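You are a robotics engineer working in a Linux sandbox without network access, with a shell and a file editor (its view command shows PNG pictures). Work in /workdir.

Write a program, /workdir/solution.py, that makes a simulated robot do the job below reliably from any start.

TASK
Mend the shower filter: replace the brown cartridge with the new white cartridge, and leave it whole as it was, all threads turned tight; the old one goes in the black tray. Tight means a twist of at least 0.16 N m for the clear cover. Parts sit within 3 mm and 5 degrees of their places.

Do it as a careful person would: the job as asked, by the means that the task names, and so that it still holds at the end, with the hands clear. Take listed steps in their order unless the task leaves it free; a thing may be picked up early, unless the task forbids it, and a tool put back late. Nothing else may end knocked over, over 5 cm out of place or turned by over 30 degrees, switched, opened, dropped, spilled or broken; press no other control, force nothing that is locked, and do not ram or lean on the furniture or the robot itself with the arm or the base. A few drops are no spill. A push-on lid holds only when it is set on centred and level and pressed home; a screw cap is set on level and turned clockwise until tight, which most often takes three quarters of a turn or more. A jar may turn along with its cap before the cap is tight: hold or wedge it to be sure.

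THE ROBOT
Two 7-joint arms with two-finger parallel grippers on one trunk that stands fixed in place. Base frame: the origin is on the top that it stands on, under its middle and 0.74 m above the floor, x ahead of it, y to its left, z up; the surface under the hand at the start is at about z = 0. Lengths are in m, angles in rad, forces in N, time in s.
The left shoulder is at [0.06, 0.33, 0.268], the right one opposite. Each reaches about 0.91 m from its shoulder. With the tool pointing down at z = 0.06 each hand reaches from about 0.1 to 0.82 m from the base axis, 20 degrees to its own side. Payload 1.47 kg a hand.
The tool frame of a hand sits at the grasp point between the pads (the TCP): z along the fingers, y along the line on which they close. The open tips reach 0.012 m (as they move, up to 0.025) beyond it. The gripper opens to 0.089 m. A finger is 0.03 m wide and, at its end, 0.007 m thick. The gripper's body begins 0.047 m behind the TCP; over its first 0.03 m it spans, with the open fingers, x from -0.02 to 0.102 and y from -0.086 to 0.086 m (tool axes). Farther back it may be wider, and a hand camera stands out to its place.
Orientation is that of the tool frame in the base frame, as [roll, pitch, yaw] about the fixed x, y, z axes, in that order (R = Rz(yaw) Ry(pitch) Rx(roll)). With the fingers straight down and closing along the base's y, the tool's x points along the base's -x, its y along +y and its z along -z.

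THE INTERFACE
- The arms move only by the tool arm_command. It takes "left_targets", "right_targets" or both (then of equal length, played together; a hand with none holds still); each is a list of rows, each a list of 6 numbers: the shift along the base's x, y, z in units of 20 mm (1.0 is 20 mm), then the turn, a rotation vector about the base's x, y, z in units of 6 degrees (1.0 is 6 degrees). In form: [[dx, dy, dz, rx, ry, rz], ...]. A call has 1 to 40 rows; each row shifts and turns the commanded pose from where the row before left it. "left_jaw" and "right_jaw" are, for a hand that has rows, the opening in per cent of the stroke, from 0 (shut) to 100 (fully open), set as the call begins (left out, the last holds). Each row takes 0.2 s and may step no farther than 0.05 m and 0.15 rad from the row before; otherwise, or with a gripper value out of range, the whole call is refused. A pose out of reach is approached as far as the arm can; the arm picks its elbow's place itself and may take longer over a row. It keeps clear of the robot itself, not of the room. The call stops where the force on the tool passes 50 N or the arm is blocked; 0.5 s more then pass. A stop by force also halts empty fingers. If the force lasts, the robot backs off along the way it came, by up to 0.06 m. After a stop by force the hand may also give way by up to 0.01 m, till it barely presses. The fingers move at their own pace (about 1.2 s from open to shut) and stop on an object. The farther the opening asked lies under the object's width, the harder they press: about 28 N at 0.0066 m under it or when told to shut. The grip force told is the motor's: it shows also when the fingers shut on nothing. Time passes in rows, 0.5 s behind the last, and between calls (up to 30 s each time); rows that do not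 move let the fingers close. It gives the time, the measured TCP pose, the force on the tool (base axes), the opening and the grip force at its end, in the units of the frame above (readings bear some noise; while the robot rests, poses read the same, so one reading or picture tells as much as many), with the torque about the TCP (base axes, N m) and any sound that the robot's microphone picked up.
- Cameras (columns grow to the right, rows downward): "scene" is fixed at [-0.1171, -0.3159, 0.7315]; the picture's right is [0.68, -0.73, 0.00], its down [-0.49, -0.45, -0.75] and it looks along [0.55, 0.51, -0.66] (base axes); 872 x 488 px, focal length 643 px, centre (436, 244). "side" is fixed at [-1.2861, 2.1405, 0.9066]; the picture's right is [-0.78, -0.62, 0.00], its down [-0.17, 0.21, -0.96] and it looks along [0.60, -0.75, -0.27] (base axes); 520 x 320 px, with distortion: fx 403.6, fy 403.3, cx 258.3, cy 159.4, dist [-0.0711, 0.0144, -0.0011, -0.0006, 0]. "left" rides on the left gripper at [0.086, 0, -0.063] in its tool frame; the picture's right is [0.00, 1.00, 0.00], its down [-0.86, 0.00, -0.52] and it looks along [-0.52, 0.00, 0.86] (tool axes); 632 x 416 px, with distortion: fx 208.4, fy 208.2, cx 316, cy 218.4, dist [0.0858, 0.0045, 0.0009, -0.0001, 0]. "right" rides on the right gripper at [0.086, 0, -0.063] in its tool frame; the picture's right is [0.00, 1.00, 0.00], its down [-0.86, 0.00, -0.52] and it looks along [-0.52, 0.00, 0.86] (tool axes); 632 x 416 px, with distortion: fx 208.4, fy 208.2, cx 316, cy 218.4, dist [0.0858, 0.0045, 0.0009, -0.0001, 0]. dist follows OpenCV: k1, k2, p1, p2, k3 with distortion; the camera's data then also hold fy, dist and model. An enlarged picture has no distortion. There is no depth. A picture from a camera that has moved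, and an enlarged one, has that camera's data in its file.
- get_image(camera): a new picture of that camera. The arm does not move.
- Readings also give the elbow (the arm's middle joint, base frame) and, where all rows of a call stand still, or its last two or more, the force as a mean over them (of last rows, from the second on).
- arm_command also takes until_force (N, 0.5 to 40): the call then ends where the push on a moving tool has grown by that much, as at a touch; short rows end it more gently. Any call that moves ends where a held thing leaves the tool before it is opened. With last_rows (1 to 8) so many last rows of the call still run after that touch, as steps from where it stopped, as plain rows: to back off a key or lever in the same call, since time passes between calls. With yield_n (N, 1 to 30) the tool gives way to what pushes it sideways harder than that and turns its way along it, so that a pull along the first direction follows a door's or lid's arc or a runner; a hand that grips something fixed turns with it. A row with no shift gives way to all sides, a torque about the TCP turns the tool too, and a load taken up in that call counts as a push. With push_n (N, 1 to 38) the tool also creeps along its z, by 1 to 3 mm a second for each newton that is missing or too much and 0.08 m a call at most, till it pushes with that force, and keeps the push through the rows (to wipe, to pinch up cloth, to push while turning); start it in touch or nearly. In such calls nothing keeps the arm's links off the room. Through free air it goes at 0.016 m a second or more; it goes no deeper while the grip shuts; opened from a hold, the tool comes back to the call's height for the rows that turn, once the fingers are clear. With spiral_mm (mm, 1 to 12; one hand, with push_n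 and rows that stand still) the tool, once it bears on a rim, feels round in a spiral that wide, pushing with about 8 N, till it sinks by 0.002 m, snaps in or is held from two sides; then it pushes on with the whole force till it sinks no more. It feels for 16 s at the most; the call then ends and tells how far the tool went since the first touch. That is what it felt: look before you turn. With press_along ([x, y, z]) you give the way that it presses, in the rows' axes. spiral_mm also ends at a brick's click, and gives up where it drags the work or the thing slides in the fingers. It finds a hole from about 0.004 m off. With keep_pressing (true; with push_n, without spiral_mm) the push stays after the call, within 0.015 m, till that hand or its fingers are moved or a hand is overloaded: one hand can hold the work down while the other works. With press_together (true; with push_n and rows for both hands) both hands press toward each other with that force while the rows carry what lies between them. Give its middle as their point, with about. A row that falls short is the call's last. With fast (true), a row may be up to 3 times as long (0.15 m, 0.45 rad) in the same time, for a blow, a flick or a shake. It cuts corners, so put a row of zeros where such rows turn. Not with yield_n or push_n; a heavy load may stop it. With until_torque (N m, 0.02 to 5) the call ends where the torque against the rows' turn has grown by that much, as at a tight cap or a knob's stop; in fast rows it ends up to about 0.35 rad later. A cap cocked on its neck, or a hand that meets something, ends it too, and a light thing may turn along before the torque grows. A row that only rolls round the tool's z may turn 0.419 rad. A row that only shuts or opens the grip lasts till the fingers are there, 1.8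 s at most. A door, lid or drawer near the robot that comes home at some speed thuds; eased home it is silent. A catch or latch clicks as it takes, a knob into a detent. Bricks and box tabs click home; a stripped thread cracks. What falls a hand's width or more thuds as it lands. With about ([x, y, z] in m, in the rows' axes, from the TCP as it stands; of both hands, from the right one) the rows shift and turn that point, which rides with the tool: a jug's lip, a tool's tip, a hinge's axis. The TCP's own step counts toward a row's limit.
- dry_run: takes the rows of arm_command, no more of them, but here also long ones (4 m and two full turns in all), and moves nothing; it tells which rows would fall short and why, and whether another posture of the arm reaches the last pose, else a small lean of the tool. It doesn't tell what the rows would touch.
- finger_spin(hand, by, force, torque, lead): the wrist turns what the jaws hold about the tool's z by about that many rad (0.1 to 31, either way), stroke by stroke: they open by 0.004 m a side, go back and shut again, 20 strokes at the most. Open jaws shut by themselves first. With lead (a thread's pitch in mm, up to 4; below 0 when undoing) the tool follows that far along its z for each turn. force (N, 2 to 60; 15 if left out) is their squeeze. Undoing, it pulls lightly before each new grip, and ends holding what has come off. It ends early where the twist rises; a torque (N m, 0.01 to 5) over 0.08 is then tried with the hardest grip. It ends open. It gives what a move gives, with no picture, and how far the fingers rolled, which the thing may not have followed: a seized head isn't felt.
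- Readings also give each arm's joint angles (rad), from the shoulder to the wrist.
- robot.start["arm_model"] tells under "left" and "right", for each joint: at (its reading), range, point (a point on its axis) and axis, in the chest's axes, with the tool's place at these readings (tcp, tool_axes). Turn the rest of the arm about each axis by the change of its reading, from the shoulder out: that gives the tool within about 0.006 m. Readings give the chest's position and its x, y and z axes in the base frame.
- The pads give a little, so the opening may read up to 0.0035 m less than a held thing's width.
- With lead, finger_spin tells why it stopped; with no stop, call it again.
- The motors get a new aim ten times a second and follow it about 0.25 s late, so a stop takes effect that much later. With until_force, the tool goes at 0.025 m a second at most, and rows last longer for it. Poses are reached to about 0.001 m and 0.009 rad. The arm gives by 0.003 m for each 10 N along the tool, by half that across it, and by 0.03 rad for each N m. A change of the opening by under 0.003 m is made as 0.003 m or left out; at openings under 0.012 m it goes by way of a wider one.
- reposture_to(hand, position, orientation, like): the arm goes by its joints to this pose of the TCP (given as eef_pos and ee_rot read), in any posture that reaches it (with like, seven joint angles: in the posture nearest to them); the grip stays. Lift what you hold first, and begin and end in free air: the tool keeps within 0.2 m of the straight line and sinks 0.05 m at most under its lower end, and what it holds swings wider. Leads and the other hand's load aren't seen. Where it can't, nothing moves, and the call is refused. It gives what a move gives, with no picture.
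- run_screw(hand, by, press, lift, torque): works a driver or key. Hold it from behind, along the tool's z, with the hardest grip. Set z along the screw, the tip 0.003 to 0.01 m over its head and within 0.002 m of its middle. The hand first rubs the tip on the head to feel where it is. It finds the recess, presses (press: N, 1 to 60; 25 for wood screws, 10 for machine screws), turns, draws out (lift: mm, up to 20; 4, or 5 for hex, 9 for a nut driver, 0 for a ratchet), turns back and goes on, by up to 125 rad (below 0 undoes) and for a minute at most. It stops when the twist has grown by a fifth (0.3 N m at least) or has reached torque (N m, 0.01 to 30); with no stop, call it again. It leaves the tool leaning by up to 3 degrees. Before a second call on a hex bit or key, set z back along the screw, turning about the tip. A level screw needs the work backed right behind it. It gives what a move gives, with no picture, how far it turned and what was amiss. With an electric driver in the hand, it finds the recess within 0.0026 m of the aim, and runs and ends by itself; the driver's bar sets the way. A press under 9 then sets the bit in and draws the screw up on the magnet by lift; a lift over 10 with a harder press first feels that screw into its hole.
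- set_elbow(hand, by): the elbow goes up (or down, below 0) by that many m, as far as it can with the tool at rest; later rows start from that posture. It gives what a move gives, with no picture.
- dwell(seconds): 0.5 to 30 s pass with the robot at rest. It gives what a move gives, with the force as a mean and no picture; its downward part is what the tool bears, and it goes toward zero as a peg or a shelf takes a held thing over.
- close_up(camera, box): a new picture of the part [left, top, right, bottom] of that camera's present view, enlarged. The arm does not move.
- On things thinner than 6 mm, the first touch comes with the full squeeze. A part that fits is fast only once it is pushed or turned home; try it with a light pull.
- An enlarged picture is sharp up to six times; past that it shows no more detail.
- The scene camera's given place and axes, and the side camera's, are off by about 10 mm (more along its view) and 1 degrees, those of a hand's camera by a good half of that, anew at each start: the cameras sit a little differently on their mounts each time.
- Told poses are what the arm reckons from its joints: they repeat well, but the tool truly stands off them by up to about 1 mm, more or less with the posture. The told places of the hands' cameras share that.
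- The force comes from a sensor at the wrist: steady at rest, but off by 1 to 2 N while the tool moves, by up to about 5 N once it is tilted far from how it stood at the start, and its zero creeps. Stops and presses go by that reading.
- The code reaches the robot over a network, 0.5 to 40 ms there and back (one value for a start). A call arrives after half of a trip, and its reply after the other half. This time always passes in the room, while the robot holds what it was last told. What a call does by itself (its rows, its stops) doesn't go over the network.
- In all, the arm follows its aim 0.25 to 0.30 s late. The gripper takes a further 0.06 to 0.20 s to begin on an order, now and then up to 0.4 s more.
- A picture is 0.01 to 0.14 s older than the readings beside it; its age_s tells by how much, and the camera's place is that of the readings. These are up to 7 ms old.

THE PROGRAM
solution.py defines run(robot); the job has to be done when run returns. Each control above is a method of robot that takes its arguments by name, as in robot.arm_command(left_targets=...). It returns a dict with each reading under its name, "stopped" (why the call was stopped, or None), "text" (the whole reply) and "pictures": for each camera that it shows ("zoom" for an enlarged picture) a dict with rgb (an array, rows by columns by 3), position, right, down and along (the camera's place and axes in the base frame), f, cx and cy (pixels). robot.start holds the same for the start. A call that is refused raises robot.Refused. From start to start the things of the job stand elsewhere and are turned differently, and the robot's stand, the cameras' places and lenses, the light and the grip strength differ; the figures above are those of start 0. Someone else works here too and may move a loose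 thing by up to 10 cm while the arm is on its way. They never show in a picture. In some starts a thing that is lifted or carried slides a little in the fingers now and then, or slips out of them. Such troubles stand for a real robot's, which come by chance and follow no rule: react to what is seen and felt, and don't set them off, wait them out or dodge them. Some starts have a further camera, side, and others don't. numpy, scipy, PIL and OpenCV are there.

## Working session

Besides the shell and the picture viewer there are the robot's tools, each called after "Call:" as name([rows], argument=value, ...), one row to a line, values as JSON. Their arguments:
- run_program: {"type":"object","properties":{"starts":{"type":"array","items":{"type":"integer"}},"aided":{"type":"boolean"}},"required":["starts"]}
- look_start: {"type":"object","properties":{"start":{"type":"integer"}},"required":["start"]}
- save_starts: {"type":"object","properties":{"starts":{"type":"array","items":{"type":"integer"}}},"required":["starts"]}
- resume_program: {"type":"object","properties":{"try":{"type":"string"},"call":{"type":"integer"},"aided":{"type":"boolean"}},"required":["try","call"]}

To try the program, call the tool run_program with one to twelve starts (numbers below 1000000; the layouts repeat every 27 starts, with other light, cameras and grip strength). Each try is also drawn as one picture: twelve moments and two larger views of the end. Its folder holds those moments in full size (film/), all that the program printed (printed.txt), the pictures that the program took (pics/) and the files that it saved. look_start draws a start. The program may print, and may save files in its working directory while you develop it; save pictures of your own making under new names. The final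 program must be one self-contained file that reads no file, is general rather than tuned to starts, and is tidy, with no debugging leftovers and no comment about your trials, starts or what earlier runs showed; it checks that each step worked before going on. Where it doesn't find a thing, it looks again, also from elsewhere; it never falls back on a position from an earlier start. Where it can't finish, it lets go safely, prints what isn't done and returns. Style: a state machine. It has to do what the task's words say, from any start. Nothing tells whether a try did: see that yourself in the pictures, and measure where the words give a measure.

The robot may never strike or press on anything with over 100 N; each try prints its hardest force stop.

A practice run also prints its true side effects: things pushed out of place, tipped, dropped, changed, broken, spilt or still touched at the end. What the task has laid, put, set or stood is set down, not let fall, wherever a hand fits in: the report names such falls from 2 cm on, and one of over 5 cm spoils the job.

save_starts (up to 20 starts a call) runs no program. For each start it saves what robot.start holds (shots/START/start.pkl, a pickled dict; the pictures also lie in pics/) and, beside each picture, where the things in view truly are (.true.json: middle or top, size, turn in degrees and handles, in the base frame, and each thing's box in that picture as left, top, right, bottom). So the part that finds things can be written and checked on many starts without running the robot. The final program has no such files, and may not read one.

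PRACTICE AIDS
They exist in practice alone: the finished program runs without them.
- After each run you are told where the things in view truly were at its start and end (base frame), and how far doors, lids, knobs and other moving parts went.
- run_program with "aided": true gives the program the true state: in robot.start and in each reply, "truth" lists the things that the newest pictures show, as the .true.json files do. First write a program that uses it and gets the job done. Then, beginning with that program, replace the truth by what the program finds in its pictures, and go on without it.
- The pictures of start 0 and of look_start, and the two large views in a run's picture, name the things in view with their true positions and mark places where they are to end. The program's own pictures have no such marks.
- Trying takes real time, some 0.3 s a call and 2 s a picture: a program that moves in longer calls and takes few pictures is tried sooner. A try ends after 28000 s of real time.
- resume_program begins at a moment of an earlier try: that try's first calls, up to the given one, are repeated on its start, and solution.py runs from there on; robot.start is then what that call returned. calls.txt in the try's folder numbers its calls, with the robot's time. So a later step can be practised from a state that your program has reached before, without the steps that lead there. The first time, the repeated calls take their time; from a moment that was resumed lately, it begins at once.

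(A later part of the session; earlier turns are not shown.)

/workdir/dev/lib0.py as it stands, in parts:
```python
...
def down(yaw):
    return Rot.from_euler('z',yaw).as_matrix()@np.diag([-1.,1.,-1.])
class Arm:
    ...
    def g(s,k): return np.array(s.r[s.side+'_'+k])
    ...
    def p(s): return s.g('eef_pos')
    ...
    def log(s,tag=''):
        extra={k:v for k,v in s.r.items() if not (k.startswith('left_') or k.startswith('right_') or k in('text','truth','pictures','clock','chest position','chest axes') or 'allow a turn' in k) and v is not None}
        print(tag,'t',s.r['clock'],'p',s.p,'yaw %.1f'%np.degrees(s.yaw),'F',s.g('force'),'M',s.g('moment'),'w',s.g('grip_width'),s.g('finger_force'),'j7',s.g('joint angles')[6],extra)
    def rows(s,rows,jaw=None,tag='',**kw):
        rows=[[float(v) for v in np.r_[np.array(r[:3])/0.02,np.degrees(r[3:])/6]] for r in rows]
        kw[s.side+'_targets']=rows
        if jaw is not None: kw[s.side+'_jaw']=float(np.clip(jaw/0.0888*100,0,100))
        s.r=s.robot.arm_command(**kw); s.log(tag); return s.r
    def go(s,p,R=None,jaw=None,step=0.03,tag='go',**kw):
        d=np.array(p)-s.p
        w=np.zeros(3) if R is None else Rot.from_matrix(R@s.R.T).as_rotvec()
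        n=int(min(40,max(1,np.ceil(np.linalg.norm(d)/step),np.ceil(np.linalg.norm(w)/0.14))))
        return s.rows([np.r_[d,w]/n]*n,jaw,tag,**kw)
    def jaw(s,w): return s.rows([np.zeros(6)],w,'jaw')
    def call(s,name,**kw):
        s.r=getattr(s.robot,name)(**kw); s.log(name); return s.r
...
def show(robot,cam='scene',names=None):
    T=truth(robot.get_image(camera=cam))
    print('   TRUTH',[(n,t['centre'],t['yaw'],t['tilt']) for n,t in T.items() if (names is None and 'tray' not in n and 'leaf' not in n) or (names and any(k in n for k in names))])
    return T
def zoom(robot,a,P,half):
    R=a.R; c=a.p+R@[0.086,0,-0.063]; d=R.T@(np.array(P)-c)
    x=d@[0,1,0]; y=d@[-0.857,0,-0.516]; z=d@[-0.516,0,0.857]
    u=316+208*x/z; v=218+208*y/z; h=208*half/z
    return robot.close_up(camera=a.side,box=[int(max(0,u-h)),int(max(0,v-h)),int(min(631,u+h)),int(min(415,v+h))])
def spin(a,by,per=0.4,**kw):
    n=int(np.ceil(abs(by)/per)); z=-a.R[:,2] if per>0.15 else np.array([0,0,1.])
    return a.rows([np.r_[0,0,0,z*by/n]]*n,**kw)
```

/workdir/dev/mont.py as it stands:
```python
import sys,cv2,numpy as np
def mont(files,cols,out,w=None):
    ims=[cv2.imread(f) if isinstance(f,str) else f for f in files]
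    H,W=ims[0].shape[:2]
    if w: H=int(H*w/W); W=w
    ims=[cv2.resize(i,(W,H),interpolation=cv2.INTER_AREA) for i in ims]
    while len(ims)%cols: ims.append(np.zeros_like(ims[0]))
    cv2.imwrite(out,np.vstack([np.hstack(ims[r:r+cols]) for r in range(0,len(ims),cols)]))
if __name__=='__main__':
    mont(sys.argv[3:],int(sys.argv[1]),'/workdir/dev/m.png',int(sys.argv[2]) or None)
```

View /workdir/dev/m.png

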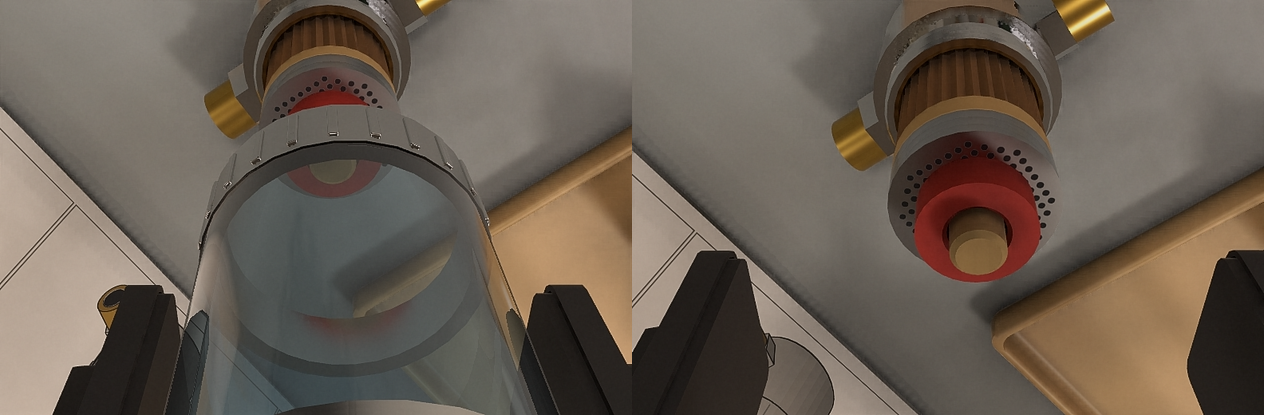

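```bash
cd /workdir; sed -i 's/^        print(tag,/        if extra.get("stopped"): extra={"stopped":extra["stopped"][:90]}\n        print(tag,/' dev/lib0.py; cat dev/lib0.py > solution.py; cat >> solution.py <<'E'
def run(robot):
    a=Arm(robot,'left'); R=down(a.yaw)
    B=np.array(show(robot,'scene')['red seal']['centre'][:2])
    # finger tip reach against opening
    P=B+[-0.03,-0.1]
    a.go([*P,0.15],R); a.go([*P,0.04],R)
    for w in (0.088,0.07,0.058,0.04,0.027,0.012):
        a.jaw(w); a.go([*P,0.005],R,step=0.001,until_force=3); a.go([*P,0.032],R)
    a.go([*P,0.15],R,jaw=0.04)
    a.go([*B,0.15],R)
    a.go([*B,0.118],R,step=0.008)
    a.jaw(0.024); zoom(robot,a,[*B,0.095],0.03)
    a.go([*B,0.145],R,step=0.005); zoom(robot,a,[*B,0.115],0.03); show(robot,'left',['seal','sieve','brown','body'])
E
```

```text
(no output)
```

Call:
resume_program(try="009_start0", call=219, aided=true)

```text
start 0: the program ran to its end; ended at 245 s after 29 calls; force stops 0; side effects: filter seal is still touched; picture: runs/010_start0/film.png
truly, at the start (base frame, m): shower filter body middle [0.373, 0.172, 0.024], turned -86.0 degrees; white cartridge middle [0.29, 0.33, 0.054], turned -84.0 degrees; steel sieve middle [0.373, 0.172, 0.087], turned -86.0 degrees; clear cover middle [0.373, 0.172, 0.078], turned -86.0 degrees; brown cartridge middle [0.373, 0.172, 0.061], turned -86.0 degrees; black tray top [0.348, -0.063, 0.005], turned -57.0 degrees; shower filter leaflet middle [0.598, 0.224, 0.133], turned -89.0 degrees; spares tray middle [0.316, 0.377, 0.008], turned -84.0 degrees; black tray middle [0.348, -0.063, 0.011], turned -57.0 degrees
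truly, at the end (base frame, m): shower filter body middle [0.379, 0.171, 0.05], turned 1.0 degrees; white cartridge middle [0.29, 0.33, 0.054], turned -84.0 degrees; steel sieve middle [0.379, 0.17, 0.113], turned 1.0 degrees; red seal middle [0.379, 0.17, 0.123], turned 1.0 degrees; clear cover middle [0.2, 0.049, 0.043], turned 18.0 degrees; brown cartridge middle [0.379, 0.17, 0.087], turned 1.0 degrees; black tray top [0.317, -0.041, 0.005], turned -52.0 degrees; shower filter leaflet middle [0.598, 0.224, 0.133], turned -89.0 degrees; spares tray middle [0.316, 0.377, 0.008], turned -84.0 degrees; black tray middle [0.317, -0.041, 0.011], turned -52.0 degrees; fondue board middle [0.26, 0.16, -0.218], turned -90.0 degrees
2 j7 -1.367 {}
jaw t 221.0 p [0.3479 0.0694 0.0326] yaw 58.0 F [ 1.  -0.5  4. ] M [-0.09 -0.05  0.02] w 0.0596 1.5 j7 -1.368 {}
go t 224.0 p [0.3476 0.0695 0.0234] yaw 57.5 F [-0.2 -0.3  3. ] M [-0.05  0.02  0.  ] w 0.06 1.5 j7 -1.353 {'stopped': 'stopped in row 13 (left hand): the force on the tool changed by as much as was asked; the '}
go t 224.8 p [0.3468 0.0701 0.0305] yaw 57.5 F [ 0.2 -0.1  0.2] M [0.02 0.03 0.  ] w 0.0584 0.9 j7 -1.356 {}
jaw t 225.9 p [0.3471 0.0699 0.031 ] yaw 57.5 F [0.2 0.1 0.1] M [-0.02  0.02  0.  ] w 0.0405 0.1 j7 -1.358 {}
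go t 228.5 p [0.3478 0.0693 0.0242] yaw 57.5 F [-0.1  0.2  1.1] M [-0.02 -0.01  0.01] w 0.0405 0.1 j7 -1.351 {'stopped': 'stopped in row 10 (left hand): the force on the tool changed by as much as was asked; the '}
go t 229.2 p [0.3472 0.0698 0.0317] yaw 58.0 F [0.2 0.  0.3] M [ 0.02  0.02 -0.01] w 0.0405 0.0 j7 -1.351 {}
jaw t 230.4 p [0.3473 0.0698 0.0316] yaw 58.0 F [0.3 0.1 0.4] M [ 0.01  0.03 -0.01] w 0.0271 0.0 j7 -1.351 {}
go t 232.6 p [0.3476 0.0694 0.0251] yaw 58.0 F [ 0.3 -0.1  0.6] M [0.02 0.02 0.01] w 0.0276 0.1 j7 -1.342 {'stopped': 'stopped in row 8 (left hand): the force on the tool changed by as much as was asked; the c'}
go t 233.3 p [0.3478 0.069  0.0318] yaw 57.5 F [0.1 0.  0.2] M [0.01 0.   0.  ] w 0.0271 0.1 j7 -1.377 {}
jaw t 234.5 p [0.3479 0.069  0.0318] yaw 57.5 F [0.2 0.  0.2] M [0.01 0.   0.01] w 0.0124 0.0 j7 -1.377 {}
go t 236.7 p [0.3479 0.0688 0.0252] yaw 57.5 F [0.2 0.2 0.6] M [-0.01  0.02  0.01] w 0.0124 0.0 j7 -1.368 {'stopped': 'stopped in row 9 (left hand): the force on the tool changed by as much as was asked; the c'}
go t 237.5 p [0.3478 0.0693 0.0324] yaw 58.0 F [0.1 0.1 0.1] M [-0.01  0.02 -0.01] w 0.0124 0.2 j7 -1.349 {}
go t 238.8 p [0.3479 0.0693 0.1494] yaw 57.5 F [0.2 0.1 0.1] M [-0.01  0.02  0.  ] w 0.0405 0.1 j7 -1.433 {}
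go t 240.2 p [0.3778 0.169  0.1497] yaw 57.5 F [0.1 0.1 0.1] M [-0.01 -0.01  0.  ] w 0.0405 0.0 j7 -1.681 {}
go t 241.6 p [0.3775 0.1683 0.1185] yaw 57.5 F [0.  0.  0.2] M [ 0.   -0.02  0.  ] w 0.0405 0.2 j7 -1.676 {}
jaw t 242.9 p [0.3773 0.1684 0.1185] yaw 58.0 F [-0.1  0.1  0.4] M [-0.01 -0.01  0.  ] w 0.0269 10.3 j7 -1.667 {}
go t 244.7 p [0.3782 0.1691 0.1449] yaw 57.5 F [ 0.2  0.2 -3.9] M [-0.03  0.01 -0.01] w 0.0269 10.3 j7 -1.669 {}
   TRUTH [('shower filter body', [0.379, 0.171, 0.05], 1.0, 0), ('steel sieve', [0.379, 0.17, 0.113], 1.0, 0), ('red seal', [0.379, 0.17, 0.123], 1.0, 0), ('brown cartridge', [0.379, 0.17, 0.087], 1.0, 0)]
```

```bash
cd /workdir; grep stopped runs/010_start0/printed.txt | cut -c1-120; tail -1 runs/010_start0/calls.txt; python3 dev/mont.py 2 0 runs/010_start0/pics/*zoom.png
```

```text
go t 213.2 p [0.3475 0.0696 0.0344] yaw 57.7 F [-0.3  0.2  1.5] M [-0.02 -0.03  0.01] w 0.0881 0.4 j7 -1.347 {'stopped':
go t 219.1 p [0.3491 0.0692 0.0214] yaw 57.4 F [-0.3  0.   3. ] M [-0.1  -0.03  0.01] w 0.0729 0.8 j7 -1.367 {'stopped':
go t 224.0 p [0.3476 0.0695 0.0234] yaw 57.5 F [-0.2 -0.3  3. ] M [-0.05  0.02  0.  ] w 0.06 1.5 j7 -1.353 {'stopped': '
go t 228.5 p [0.3478 0.0693 0.0242] yaw 57.5 F [-0.1  0.2  1.1] M [-0.02 -0.01  0.01] w 0.0405 0.1 j7 -1.351 {'stopped':
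go t 232.6 p [0.3476 0.0694 0.0251] yaw 58.0 F [ 0.3 -0.1  0.6] M [0.02 0.02 0.01] w 0.0276 0.1 j7 -1.342 {'stopped': 's
go t 236.7 p [0.3479 0.0688 0.0252] yaw 57.5 F [0.2 0.2 0.6] M [-0.01  0.02  0.01] w 0.0124 0.0 j7 -1.368 {'stopped': 's
248 244.7 s get_image
```

View /workdir/dev/m.png

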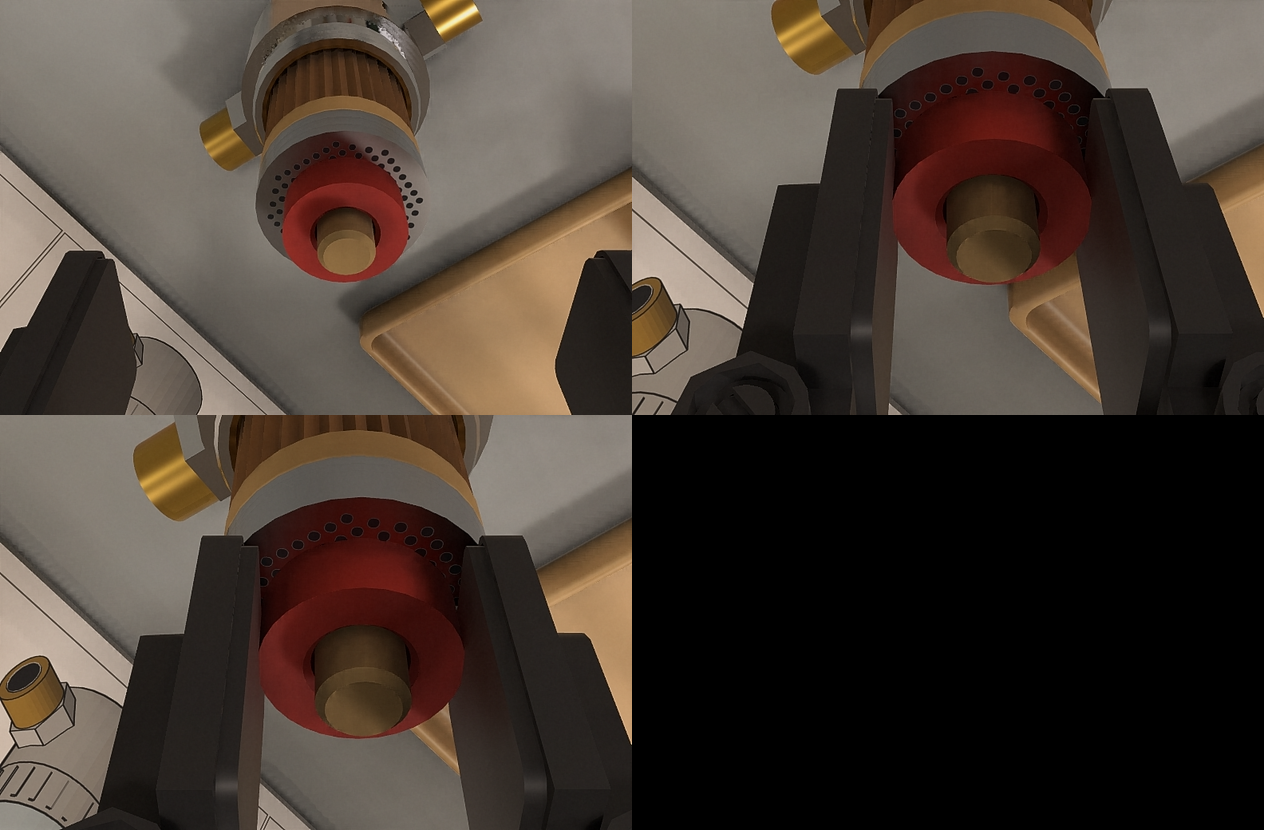

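```bash
cd /workdir; cat >> dev/lib0.py <<'E'
def level(az,th):
    d=np.array([np.cos(az),np.sin(az),0]); z=np.cos(th)*d+[0,0,-np.sin(th)]; x=np.sin(th)*d+[0,0,np.cos(th)]
    return np.c_[x,np.cross(z,x),z]
E
cat dev/lib0.py > solution.py; cat >> solution.py <<'E'
def run(robot):
    a=Arm(robot,'left'); b=Arm(robot,'right')
    B=np.array(show(robot,'scene')['red seal']['centre'][:2])
    az=np.radians(80)
    a.go([*B,0.2],down(a.yaw)); spin(a,az+np.pi-a.yaw); R=down(az+np.pi)
    H=level(az,np.radians(10))
    C=np.array([*B,0.052])-0.012*H[:,2]
    P=C-0.08*H[:,2]
    b.call('reposture_to',hand='right',position=list(P+[0,-0.05,0.1]),orientation=list(Rot.from_matrix(H).as_euler('xyz')))
    print(b.r['text'])
    b.go(P,H,jaw=0.075); b.go(C,H,step=0.01); b.jaw(0)
    robot.get_image(camera='scene'); robot.get_image(camera='right'); robot.get_image(camera='left')
    a.r=b.r
    a.go([*B,0.15],R,jaw=0.04)
    a.go([*B,0.1185],R,step=0.008)
    a.jaw(0.0)
    robot.close_up(camera='scene',box=[300,100,650,400])
    for i in range(12):
        a.rows([[0,0,0.001,0,0,0]])
    show(robot,'left',['seal','sieve','brown','body'])
E
```

```text
(no output)
```

Call:
resume_program(try="009_start0", call=219, aided=true)

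```text
start 0: the program ran to its end; ended at 233 s after 27 calls; force stops 0; side effects: filter body is still touched; scrap tray is still touched; filter seal is still touched; picture: runs/011_start0/film.png
truly, at the start (base frame, m): shower filter body middle [0.373, 0.172, 0.024], turned -86.0 degrees; white cartridge middle [0.29, 0.33, 0.054], turned -84.0 degrees; steel sieve middle [0.373, 0.172, 0.087], turned -86.0 degrees; clear cover middle [0.373, 0.172, 0.078], turned -86.0 degrees; brown cartridge middle [0.373, 0.172, 0.061], turned -86.0 degrees; black tray top [0.348, -0.063, 0.005], turned -57.0 degrees; shower filter leaflet middle [0.598, 0.224, 0.133], turned -89.0 degrees; spares tray middle [0.316, 0.377, 0.008], turned -84.0 degrees; black tray middle [0.348, -0.063, 0.011], turned -57.0 degrees
truly, at the end (base frame, m): shower filter body middle [0.379, 0.169, 0.025], turned 2.0 degrees; white cartridge middle [0.29, 0.33, 0.054], turned -84.0 degrees; steel sieve middle [0.379, 0.17, 0.091], turned 3.0 degrees; red seal middle [0.379, 0.17, 0.108], turned 3.0 degrees; clear cover middle [0.2, 0.049, 0.043], turned 18.0 degrees; brown cartridge middle [0.379, 0.169, 0.064], turned 2.0 degrees; black tray middle [0.335, -0.051, 0.011], turned -51.0 degrees; shower filter leaflet middle [0.598, 0.224, 0.133], turned -89.0 degrees; spares tray middle [0.316, 0.377, 0.008], turned -84.0 degrees; fondue board middle [0.26, 0.16, -0.218], turned -90.0 degrees; fork tray middle [0.26, -0.155, -0.238], turned -90.0 degrees
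moment: [-0.01, -0.01, 0.11]
right_grip_width: 0.0888
right_finger_force: 0.0
right_joint angles: [2.161, -1.71, -1.648, 2.796, 0.461, -0.503, -2.136]
right_elbow: [0.265, -0.5411, 0.223]
chest position: [0.0002, -0.0001, 0.2679]
chest axes: [[1.0, 0.0001, 0.0], [-0.0001, 1.0, 0.0], [0.0, 0.0, 1.0]]
go t 215.0 p [0.3622 0.0794 0.068 ] yaw -100.1 F [ 1.1  0.3 -0.6] M [ 0.04 -0.01  0.14] w 0.0747 0.1 j7 -2.169 {}
go t 217.3 p [0.3766 0.1583 0.0595] yaw -98.2 F [-0.3 -1.8  7.8] M [-0.82 -0.01  0.02] w 0.0747 0.0 j7 -1.913 {}
jaw t 219.5 p [0.3768 0.1591 0.059 ] yaw -97.4 F [ 0.2  2.  -0.7] M [-0.15  0.06  0.09] w 0.0476 28.0 j7 -1.908 {}
go t 220.4 p [0.3776 0.1689 0.1501] yaw -100.2 F [-0.3 -1.1  0.4] M [ 0.08 -0.05 -0.02] w 0.04 0.1 j7 1.686 {}
go t 221.8 p [0.3789 0.1687 0.1189] yaw -99.7 F [1.1 0.3 0.3] M [-0.01  0.14  0.  ] w 0.04 0.1 j7 1.726 {}
jaw t 223.2 p [0.3785 0.1692 0.1191] yaw -99.8 F [ 1.1 -0.6  0.2] M [ 0.01 -0.02 -0.05] w 0.0265 28.3 j7 1.724 {}
 t 224.7 p [0.3784 0.1694 0.1192] yaw -99.8 F [-0.2 -0.7 -0.1] M [ 0.02 -0.01  0.  ] w 0.0265 28.0 j7 1.724 {}
 t 225.5 p [0.3788 0.1696 0.1204] yaw -99.7 F [-0.5  0.8 -1.7] M [ 0.01  0.   -0.02] w 0.0265 28.3 j7 1.724 {}
 t 226.2 p [0.3787 0.1695 0.1207] yaw -99.8 F [ 0.1 -0.4 -3.2] M [-0.02  0.    0.01] w 0.0265 27.9 j7 1.723 {}
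 t 227.0 p [0.3783 0.1695 0.1214] yaw -99.8 F [ 0.3 -0.1 -4.6] M [-0.02  0.02  0.  ] w 0.0265 27.5 j7 1.723 {}
 t 227.7 p [0.3788 0.169  0.1222] yaw -99.8 F [ 0.   0.2 -6.6] M [0.02 0.01 0.  ] w 0.0265 27.9 j7 1.724 {}
 t 228.5 p [0.3787 0.169  0.1233] yaw -99.8 F [ 0.1  0.  -6.7] M [-0.01  0.01  0.  ] w 0.0265 28.8 j7 1.723 {}
 t 229.2 p [0.3786 0.1691 0.1242] yaw -99.7 F [ 0.   0.  -6.8] M [0. 0. 0.] w 0.0265 27.6 j7 1.721 {}
 t 230.0 p [0.3785 0.1691 0.1251] yaw -99.7 F [ 0.   0.  -6.7] M [-0.01  0.01 -0.01] w 0.0265 27.8 j7 1.719 {}
 t 230.7 p [0.3789 0.1702 0.1268] yaw -99.7 F [ 0.4  0.2 -6.7] M [-0.03  0.03  0.01] w 0.0265 27.8 j7 1.716 {}
 t 231.5 p [0.3787 0.1699 0.1278] yaw -99.7 F [ 0.1 -0.1 -6.8] M [-0.01  0.02  0.  ] w 0.0265 27.8 j7 1.716 {}
 t 232.2 p [0.3789 0.1694 0.1287] yaw -99.8 F [ 0.3  0.  -6.5] M [0.01 0.02 0.  ] w 0.0265 27.6 j7 1.716 {}
 t 233.0 p [0.3788 0.1697 0.1296] yaw -99.7 F [ 0.   0.  -6.7] M [-0.01  0.01  0.  ] w 0.0265 28.1 j7 1.716 {}
   TRUTH [('shower filter body', [0.379, 0.169, 0.025], 2.0, 1), ('steel sieve', [0.379, 0.17, 0.091], 3.0, 0), ('red seal', [0.379, 0.17, 0.108], 3.0, 0), ('brown cartridge', [0.379, 0.169, 0.064], 2.0, 0)]
```

```bash
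cd /workdir; grep -E "^(repos|right_joint|right_elbow|jaw)" runs/011_start0/printed.txt | cut -c1-220; tail -1 runs/011_start0/calls.txt; python3 dev/mont.py 2 800 $(ls runs/011_start0/pics/*.png | tail -5 | head -4)
```

```text
reposture_to t 213.7 p [0.3619 0.0297 0.1676] yaw -100.1 F [0.7 0.4 0. ] M [-0.01 -0.01  0.11] w 0.0888 0.0 j7 -2.136 {}
right_joint angles: [2.161, -1.71, -1.648, 2.796, 0.461, -0.503, -2.136]
right_elbow: [0.265, -0.5411, 0.223]
jaw t 219.5 p [0.3768 0.1591 0.059 ] yaw -97.4 F [ 0.2  2.  -0.7] M [-0.15  0.06  0.09] w 0.0476 28.0 j7 -1.908 {}
jaw t 223.2 p [0.3785 0.1692 0.1191] yaw -99.8 F [ 1.1 -0.6  0.2] M [ 0.01 -0.02 -0.05] w 0.0265 28.3 j7 1.724 {}
246 233.0 s get_image
```

View /workdir/dev/m.png

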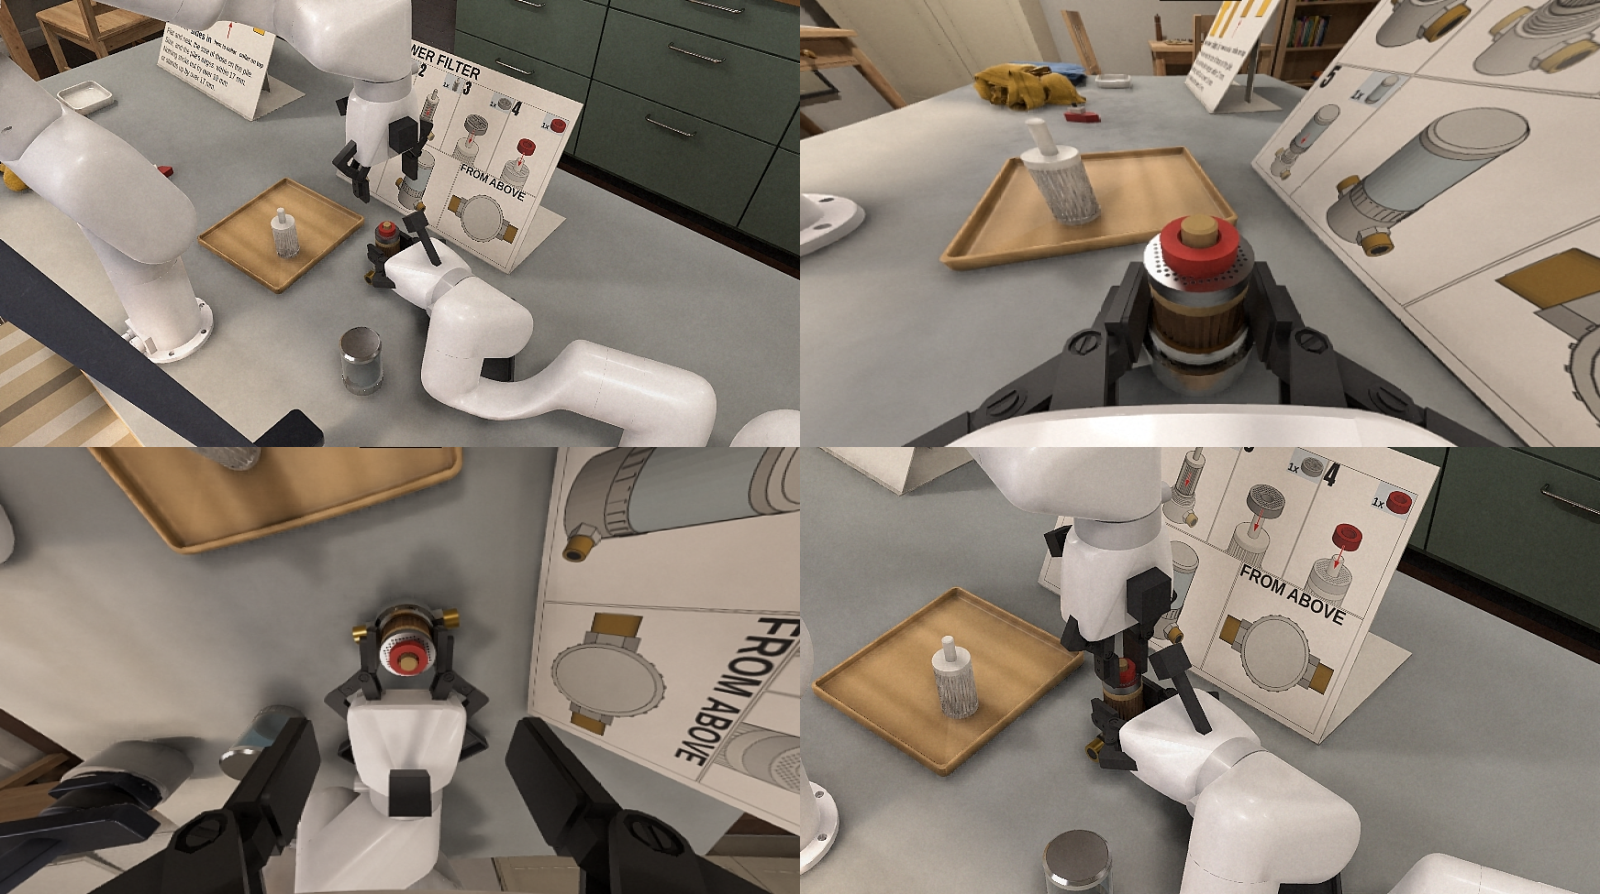

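```bash
cd /workdir; cat dev/lib0.py > solution.py; cat >> solution.py <<'E'
def prof(a,dz,n,lim=25):
    out=[]
    for i in range(n):
        a.rows([[0,0,dz,0,0,0]]); out.append('%.1f:%.1f'%(a.p[2]*1000,a.g('force')[2]))
        if 'sound' in a.r['text'] or 'heard' in a.r['text']: out.append(a.r['text'].split('\n')[-1])
        if a.g('force')[2]>lim: break
    print(' '.join(out))
def run(robot):
    a=Arm(robot,'left'); b=Arm(robot,'right'); a.log=lambda t:None
    R=down(a.yaw); B=a.p[:2]; N=['seal','sieve','cartr','body']
    prof(a,0.002,6); show(robot,'left',N)
    def put(P,z,w):
        a.go([*a.p[:2],0.17],R); a.go([*P,0.17],R); a.go([*P,z+0.006],R); a.go([*P,z-0.005],R,step=0.001,until_force=2.5); a.jaw(w); a.go([*P,0.17],R)
    def get(P,z,w):
        a.go([*a.p[:2],0.17],R,jaw=w); a.go([*P,0.17],R); a.go([*P,z+0.01],R); a.go([*P,z],R,step=0.005); a.jaw(0)
    S1=[0.38,0.33]; S2=[0.37,0.42]
    put(S1,0.031,0.055)
    get(B,0.111,0.055); print('sieve',a.g('grip_width')); prof(a,0.002,14); show(robot,'left',N)
    put(S2,0.031,0.055)
    get(B,0.096,0.055); print('cart',a.g('grip_width')); prof(a,0.002,20); show(robot,'left',N)
    a.go([*B,0.17],R); zoom(robot,a,[*B,0.05],0.04); zoom(robot,b,[*B,0.05],0.04)
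    a.go([*B,0.135],R); print('cart in'); prof(a,-0.002,26); show(robot,'left',N); a.jaw(0.055)
    T=show(robot,'scene',N); B=np.array(T['brown cartridge']['centre'][:2])
    get(S2,0.031,0.055); a.go([*S2,0.17],R); a.go([*B,0.17],R); a.go([*B,0.14],R); zoom(robot,a,[*B,0.115],0.04); zoom(robot,b,[*B,0.11],0.04)
    print('sieve in'); prof(a,-0.002,20); show(robot,'left',N); a.jaw(0.055)
    get(S1,0.031,0.045); a.go([*S1,0.17],R); a.go([*B,0.17],R); a.go([*B,0.14],R); zoom(robot,a,[*B,0.115],0.04); zoom(robot,b,[*B,0.11],0.04)
    print('seal in'); prof(a,-0.002,16); show(robot,'left',N); a.jaw(0.045)
E
```

```text
(no output)
```

Call:
resume_program(try="011_start0", call=246, aided=true)

```text
start 0: the program ran to its end; ended at 376 s after 158 calls; force stops 0; side effects: filter body is still touched; picture: runs/012_start0/film.png
truly, at the start (base frame, m): shower filter body middle [0.373, 0.172, 0.024], turned -86.0 degrees; white cartridge middle [0.29, 0.33, 0.054], turned -84.0 degrees; steel sieve middle [0.373, 0.172, 0.087], turned -86.0 degrees; clear cover middle [0.373, 0.172, 0.078], turned -86.0 degrees; brown cartridge middle [0.373, 0.172, 0.061], turned -86.0 degrees; black tray top [0.348, -0.063, 0.005], turned -57.0 degrees; shower filter leaflet middle [0.598, 0.224, 0.133], turned -89.0 degrees; spares tray middle [0.316, 0.377, 0.008], turned -84.0 degrees; black tray middle [0.348, -0.063, 0.011], turned -57.0 degrees
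truly, at the end (base frame, m): shower filter body middle [0.378, 0.17, 0.024], turned 2.0 degrees; white cartridge middle [0.29, 0.33, 0.054], turned -84.0 degrees; steel sieve middle [0.379, 0.17, 0.087], turned 4.0 degrees; red seal middle [0.379, 0.169, 0.097], turned 4.0 degrees; clear cover middle [0.2, 0.049, 0.043], turned 18.0 degrees; brown cartridge middle [0.379, 0.17, 0.061], turned 2.0 degrees; shower filter leaflet middle [0.598, 0.224, 0.133], turned -89.0 degrees; spares tray middle [0.316, 0.377, 0.008], turned -84.0 degrees; black tray middle [0.318, -0.063, 0.011], turned -50.0 degrees; fondue board middle [0.26, 0.16, -0.218], turned -90.0 degrees; fork tray middle [0.26, -0.155, -0.238], turned -90.0 degrees
1 129.5:0.0 131.4:0.0 133.3:-0.1 135.5:-0.1 137.4:-0.1 139.6:-0.1
   TRUTH [('shower filter body', [0.378, 0.17, 0.024], 2.0, 0), ('white cartridge', [0.29, 0.33, 0.054], -84.0, 0), ('steel sieve', [0.38, 0.172, 0.116], 4.0, 1), ('red seal', [0.38, 0.33, 0.01], 3.0, 0), ('brown cartridge', [0.379, 0.171, 0.061], 2.0, 1)]
cart 0.0391
96.0:-4.2 97.9:-6.5 100.1:-6.6 103.6:-6.4 105.9:-6.8 108.1:-6.7 109.8:-6.7 111.8:-6.7 113.7:-6.7 115.5:-6.8 117.8:-6.6 120.1:-6.8 122.4:-5.9 124.5:-5.8 129.9:-0.4 129.8:-0.4 131.8:-0.3 133.7:-0.4 135.7:-0.5 138.3:-0.4
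   TRUTH [('shower filter body', [0.378, 0.17, 0.024], 2.0, 0), ('white cartridge', [0.29, 0.33, 0.054], -84.0, 0), ('steel sieve', [0.371, 0.422, 0.01], 4.0, 0), ('red seal', [0.38, 0.33, 0.01], 3.0, 0), ('brown cartridge', [0.379, 0.171, 0.104], 2.0, 2)]
cart in
132.4:-0.4 131.0:-0.3 128.3:-0.4 127.1:-0.2 125.7:2.0 125.7:5.4 124.3:7.1 122.5:8.2 120.1:8.2 118.7:8.6 117.6:9.9 114.9:9.9 112.8:9.9 110.3:9.9 109.4:9.9 107.4:10.0 105.2:9.9 103.5:10.1 101.2:10.3 99.4:10.1 97.0:10.1 95.7:11.8 95.7:17.8 95.6:22.6 95.2:24.9 93.8:27.6
   TRUTH [('shower filter body', [0.379, 0.17, 0.024], 1.0, 0), ('white cartridge', [0.29, 0.33, 0.054], -84.0, 0), ('steel sieve', [0.371, 0.422, 0.01], 4.0, 0), ('red seal', [0.38, 0.33, 0.01], 3.0, 0), ('brown cartridge', [0.38, 0.17, 0.061], 2.0, 1)]
   TRUTH [('shower filter body', [0.378, 0.17, 0.024], 2.0, 0), ('white cartridge', [0.29, 0.33, 0.054], -84.0, 0), ('steel sieve', [0.371, 0.422, 0.01], 4.0, 0), ('red seal', [0.38, 0.33, 0.01], 3.0, 0), ('brown cartridge', [0.379, 0.17, 0.061], 2.0, 1)]
sieve in
138.0:0.2 136.0:0.1 134.4:1.5 131.8:0.5 129.7:0.5 127.3:0.1 126.0:0.1 123.9:0.3 121.6:0.3 119.3:0.2 118.4:0.5 116.0:0.6 114.1:0.4 112.0:0.2 109.7:0.1 109.1:4.1 109.0:6.6 108.7:11.2 108.0:15.5 107.0:16.7
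   TRUTH [('shower filter body', [0.378, 0.17, 0.024], 2.0, 0), ('white cartridge', [0.29, 0.33, 0.054], -84.0, 0), ('steel sieve', [0.38, 0.171, 0.087], 4.0, 1), ('red seal', [0.38, 0.33, 0.01], 3.0, 0), ('brown cartridge', [0.379, 0.17, 0.061], 2.0, 1)]
seal in
137.7:0.4 135.6:0.3 134.6:2.4 133.9:4.1 133.7:9.1 133.6:11.8 129.8:8.9 128.9:11.1 127.7:12.3 125.1:12.3 123.3:11.7 121.0:11.6 119.2:11.8 118.7:15.0 118.5:18.6 118.5:23.8
   TRUTH [('shower filter body', [0.378, 0.17, 0.024], 2.0, 0), ('white cartridge', [0.29, 0.33, 0.054], -84.0, 0), ('steel sieve', [0.38, 0.17, 0.087], 4.0, 0), ('red seal', [0.38, 0.169, 0.097], 4.0, 0), ('brown cartridge', [0.379, 0.169, 0.061], 2.0, 0)]
```

```bash
cd /workdir; head -4 runs/012_start0/printed.txt | cut -c1-420; tail -1 runs/012_start0/calls.txt; python3 dev/mont.py 3 0 $(ls runs/012_start0/pics/*zoom.png | tail -6)
```

```text
131.4:-6.6 133.7:-6.7 135.9:-0.2 138.5:0.2 140.5:-0.2 142.7:0.0
   TRUTH [('shower filter body', [0.378, 0.17, 0.024], 2.0, 0), ('white cartridge', [0.29, 0.33, 0.054], -84.0, 0), ('steel sieve', [0.377, 0.172, 0.088], 2.0, 2), ('red seal', [0.379, 0.17, 0.121], 3.0, 0), ('brown cartridge', [0.377, 0.171, 0.061], 2.0, 2)]
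sieve 0.0389
113.0:-0.6 115.3:-0.4 117.4:-0.3 119.1:0.0 121.6:0.1 123.6:0.2 125.6:0.0 127.4:-0.1 129.5:0.0 131.4:0.0 133.3:-0.1 135.5:-0.1 137.4:-0.1 139.6:-0.1
404 376.3 s arm_command
```

View /workdir/dev/m.png

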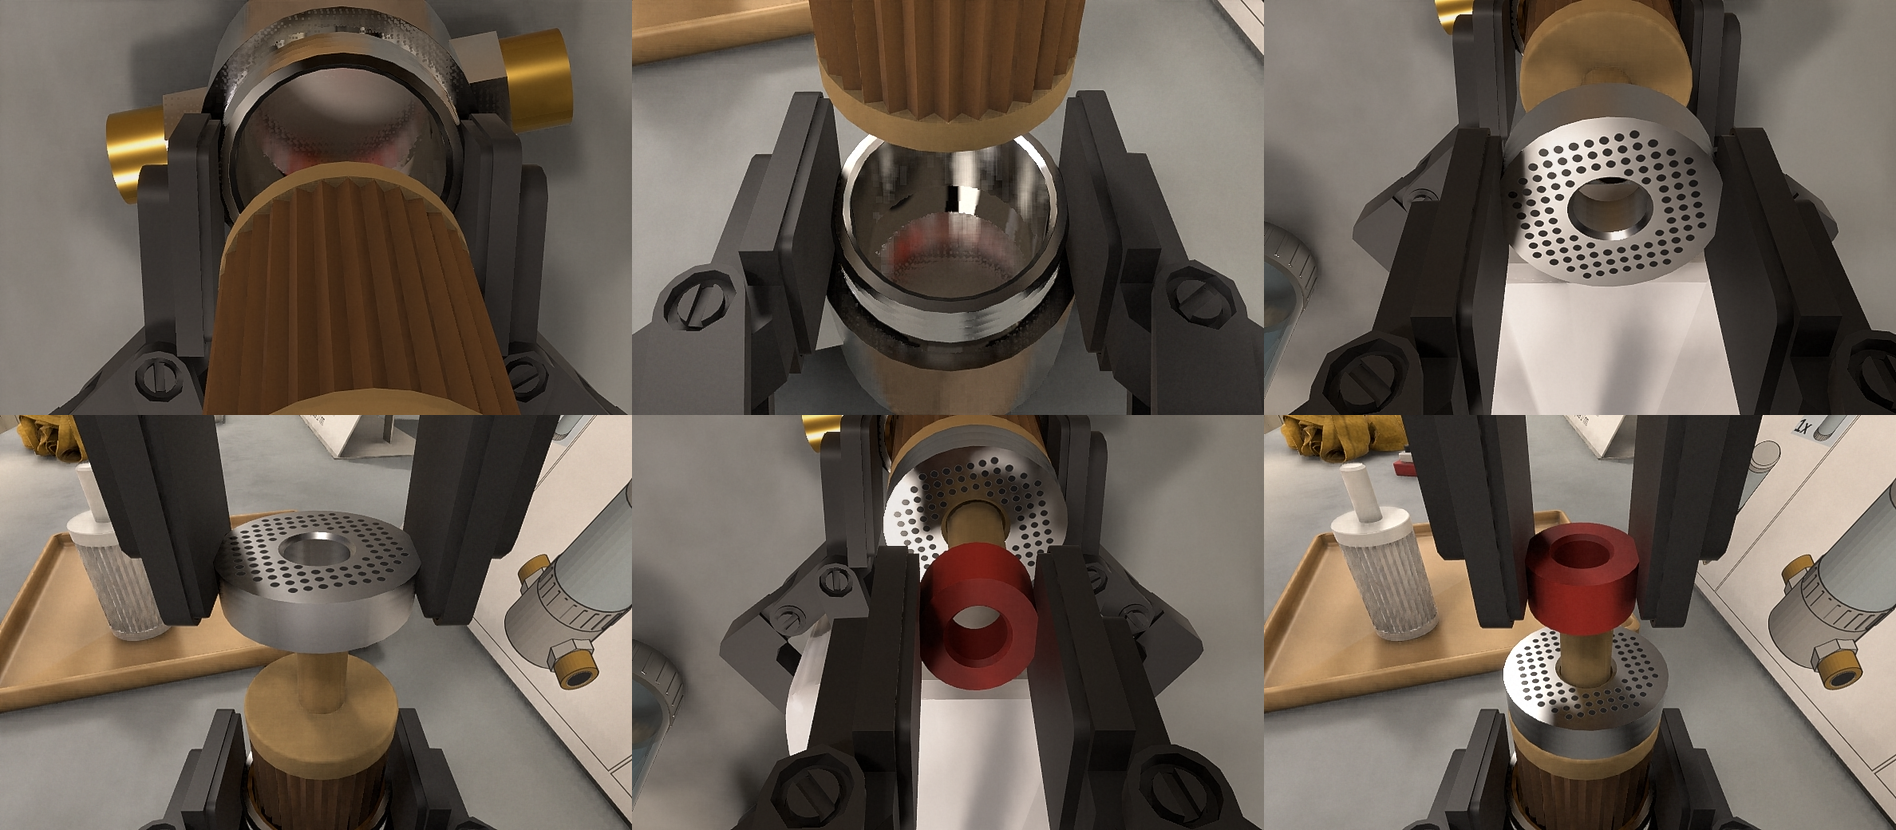

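```bash
cd /workdir; cat >> dev/lib0.py <<'E'
class Kin:
    def __init__(s,st,side):
        m=st['arm_model'][side]; s.at=np.array(m['at']); s.rng=np.array(m['range']); c=np.array(st['chest position'])
        s.pt=np.array(m['point'])+c; s.ax=np.array(m['axis']); s.tcp=np.array(m['tcp'])+c; s.R0=np.array(m['tool_axes']).T
    def fk(s,q):
        R=np.eye(3); t=np.zeros(3); P=[];A=[];F=[]
        for i in range(7):
            P.append(R@s.pt[i]+t); A.append(R@s.ax[i])
            r=cv2.Rodrigues(s.ax[i]*(q[i]-s.at[i]))[0]
            t=t+R@(s.pt[i]-r@s.pt[i]); R=R@r; F.append((R,t))
        return R@s.tcp+t,R@s.R0,np.array(P),np.array(A),F
    def ik(s,p,R,q,pref=None):
        q=np.array(q,float)
        for i in range(200):
            p0,R0,P,A,_=s.fk(q); e=np.r_[p-p0,cv2.Rodrigues(R@R0.T)[0].ravel()]
            J=np.vstack([np.cross(A,p0-P).T,A.T]); Ji=J.T@np.linalg.inv(J@J.T+1e-4*np.eye(6))
            d=Ji@e
            if pref is not None and i<170: d+=(np.eye(7)-Ji@J)@(pref-q)*0.2
            q=np.clip(q+d*min(1,0.3/(np.abs(d).max()+1e-9)),s.rng[:,0],s.rng[:,1])
        return q
E
cat dev/lib0.py > solution.py; cat >> solution.py <<'E'
import pickle
def run(robot):
    a=Arm(robot,'left'); b=Arm(robot,'right'); D=[]
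    ka=Kin(robot.start,'left'); kb=Kin(robot.start,'right')
    def rep(a,k,p,R,q0):
        q=k.ik(np.array(p),R,q0,np.array(q0))
        a.call('reposture_to',hand=a.side,position=list(p),orientation=list(Rot.from_matrix(R).as_euler('xyz')),like=list(q))
        print(np.round(q,3),a.g('joint angles'))
    rep(b,kb,[0.3,-0.3,0.4],down(0.5*np.pi),[0,0,0,1.5,0,1.5,-1.5])
    rep(a,ka,[0.3,0.1,0.3],down(np.pi),[-0.7,0,0,1.5,0,1.5,0])
    rep(b,kb,[0.3,-0.2,0.35],level(np.pi/2,np.radians(-20)),[-0.3,0,0,1.5,1.5,1.5,0])
    for i in range(4):
        r=robot.get_image(camera='right'); z=robot.close_up(camera='right',box=[120,60,512,318]); s=robot.get_image(camera='scene')
        D.append((robot.dwell(seconds=0.5),r,z,s))
        a.r=D[-1][0]
        if i==0: spin(a,np.pi/2)
        if i==1: a.jaw(0.04)
        if i==2: spin(a,-np.pi); a.jaw(0.0)
    pickle.dump(D,open('grip.pkl','wb'))
E
```

```text
(no output)
```

Call:
run_program(starts=[12], aided=true)

```text
start 12: the program ran to its end; ended at 24 s after 23 calls; force stops 0; side effects: none; picture: runs/013_start12/film.png
truly, at the start (base frame, m): shower filter body middle [0.413, 0.141, 0.024], turned -94.0 degrees; white cartridge middle [0.29, 0.309, 0.054], turned -89.0 degrees; steel sieve middle [0.413, 0.141, 0.087], turned -94.0 degrees; red seal middle [0.413, 0.141, 0.097], turned -94.0 degrees; clear cover middle [0.413, 0.141, 0.078], turned -94.0 degrees; brown cartridge middle [0.413, 0.141, 0.061], turned -94.0 degrees; black tray top [0.346, -0.064, 0.005], turned -63.0 degrees; shower filter leaflet middle [0.583, 0.084, 0.133], turned -86.0 degrees; black tray middle [0.346, -0.064, 0.011], turned -63.0 degrees; spares tray middle [0.319, 0.355, 0.008], turned -89.0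 degrees
truly, at the end (base frame, m): shower filter body middle [0.413, 0.141, 0.024], turned -94.0 degrees; white cartridge middle [0.29, 0.309, 0.054], turned -89.0 degrees; steel sieve middle [0.413, 0.141, 0.087], turned -94.0 degrees; red seal middle [0.413, 0.141, 0.097], turned -94.0 degrees; clear cover middle [0.413, 0.141, 0.078], turned -94.0 degrees; brown cartridge middle [0.413, 0.141, 0.061], turned -94.0 degrees; black tray top [0.346, -0.064, 0.005], turned -63.0 degrees; black tray middle [0.346, -0.064, 0.011], turned -63.0 degrees; shower filter leaflet middle [0.583, 0.084, 0.133], turned -86.0 degrees; spares tray middle [0.319, 0.355, 0.008], turned -89.0 degrees
reposture_to t 4.8 p [ 0.3003 -0.2997  0.3994] yaw 89.8 F [-0.3  0.1  0.4] M [-0.01 -0.05  0.  ] w 0.0889 0.0 j7 1.052 {}
[-0.96  -0.973  0.493  2.131  0.426  1.894  1.048] [-0.96  -0.972  0.494  2.131  0.426  1.894  1.052]
reposture_to t 8.7 p [0.3004 0.1004 0.2996] yaw 179.9 F [0.1 0.2 0. ] M [-0.03  0.02 -0.01] w 0.0889 0.0 j7 0.379 {}
[-0.081 -0.659  0.634  2.286  0.376  1.424  0.387] [-0.094 -0.661  0.642  2.285  0.38   1.428  0.379]
reposture_to t 13.4 p [ 0.2997 -0.2004  0.3503] yaw 90.7 F [-2.1 -0.8  0. ] M [-0.05  0.11 -0.32] w 0.0889 0.1 j7 -2.508 {}
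[-0.285 -0.269 -0.268  2.81   1.282  2.103 -2.513] [-0.326 -0.271 -0.232  2.813  1.285  2.112 -2.508]
 t 15.8 p [0.3004 0.1001 0.2998] yaw -89.7 F [-0.3 -0.3 -0.1] M [ 0.03 -0.04  0.  ] w 0.0889 0.1 j7 1.707 {}
jaw t 18.4 p [0.3003 0.1    0.2998] yaw -90.1 F [0. 0. 0.] M [ 0.01 -0.01 -0.01] w 0.04 0.0 j7 1.702 {}
 t 21.6 p [0.3006 0.1006 0.2998] yaw 89.6 F [ 0.1 -0.1  0. ] M [0.03 0.01 0.  ] w 0.04 0.0 j7 -1.012 {}
jaw t 22.9 p [0.3001 0.0994 0.2995] yaw 90.2 F [0.1 0.  0. ] M [0.01 0.02 0.  ] w 0.0 21.2 j7 -1.002 {}
```

```bash
cd /workdir; ls runs/013_start12; python3 dev/mont.py 2 800 $(ls runs/013_start12/pics/*zoom.png) runs/013_start12/pics/00[1-3]_right.png $(ls runs/013_start12/pics/*scene.png | sed -n 2p)
```

```text
calls.txt
film
film.png
grip.pkl
pics
printed.txt
solution.py[ WARN:0@0.042] global loadsave.cpp:275 findDecoder imread_('runs/013_start12/pics/00[1-3]_right.png'): can't open/read file: check file path/integrity
Traceback (most recent call last):
  File "/workdir/dev/mont.py", line 10, in <module>
    mont(sys.argv[3:],int(sys.argv[1]),'/workdir/dev/m.png',int(sys.argv[2]) or None)
    ~~~~^^^^^^^^^^^^^^^^^^^^^^^^^^^^^^^^^^^^^^^^^^^^^^^^^^^^^^^^^^^^^^^^^^^^^^^^^^^^^
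  File "/workdir/dev/mont.py", line 6, in mont
    ims=[cv2.resize(i,(W,H),interpolation=cv2.INTER_AREA) for i in ims]
         ~~~~~~~~~~^^^^^^^^^^^^^^^^^^^^^^^^^^^^^^^^^^^^^^
cv2.error: OpenCV(4.12.0) /io/opencv/modules/imgproc/src/resize.cpp:4208: error: (-215:Assertion failed) !ssize.empty() in function 'resize'
```

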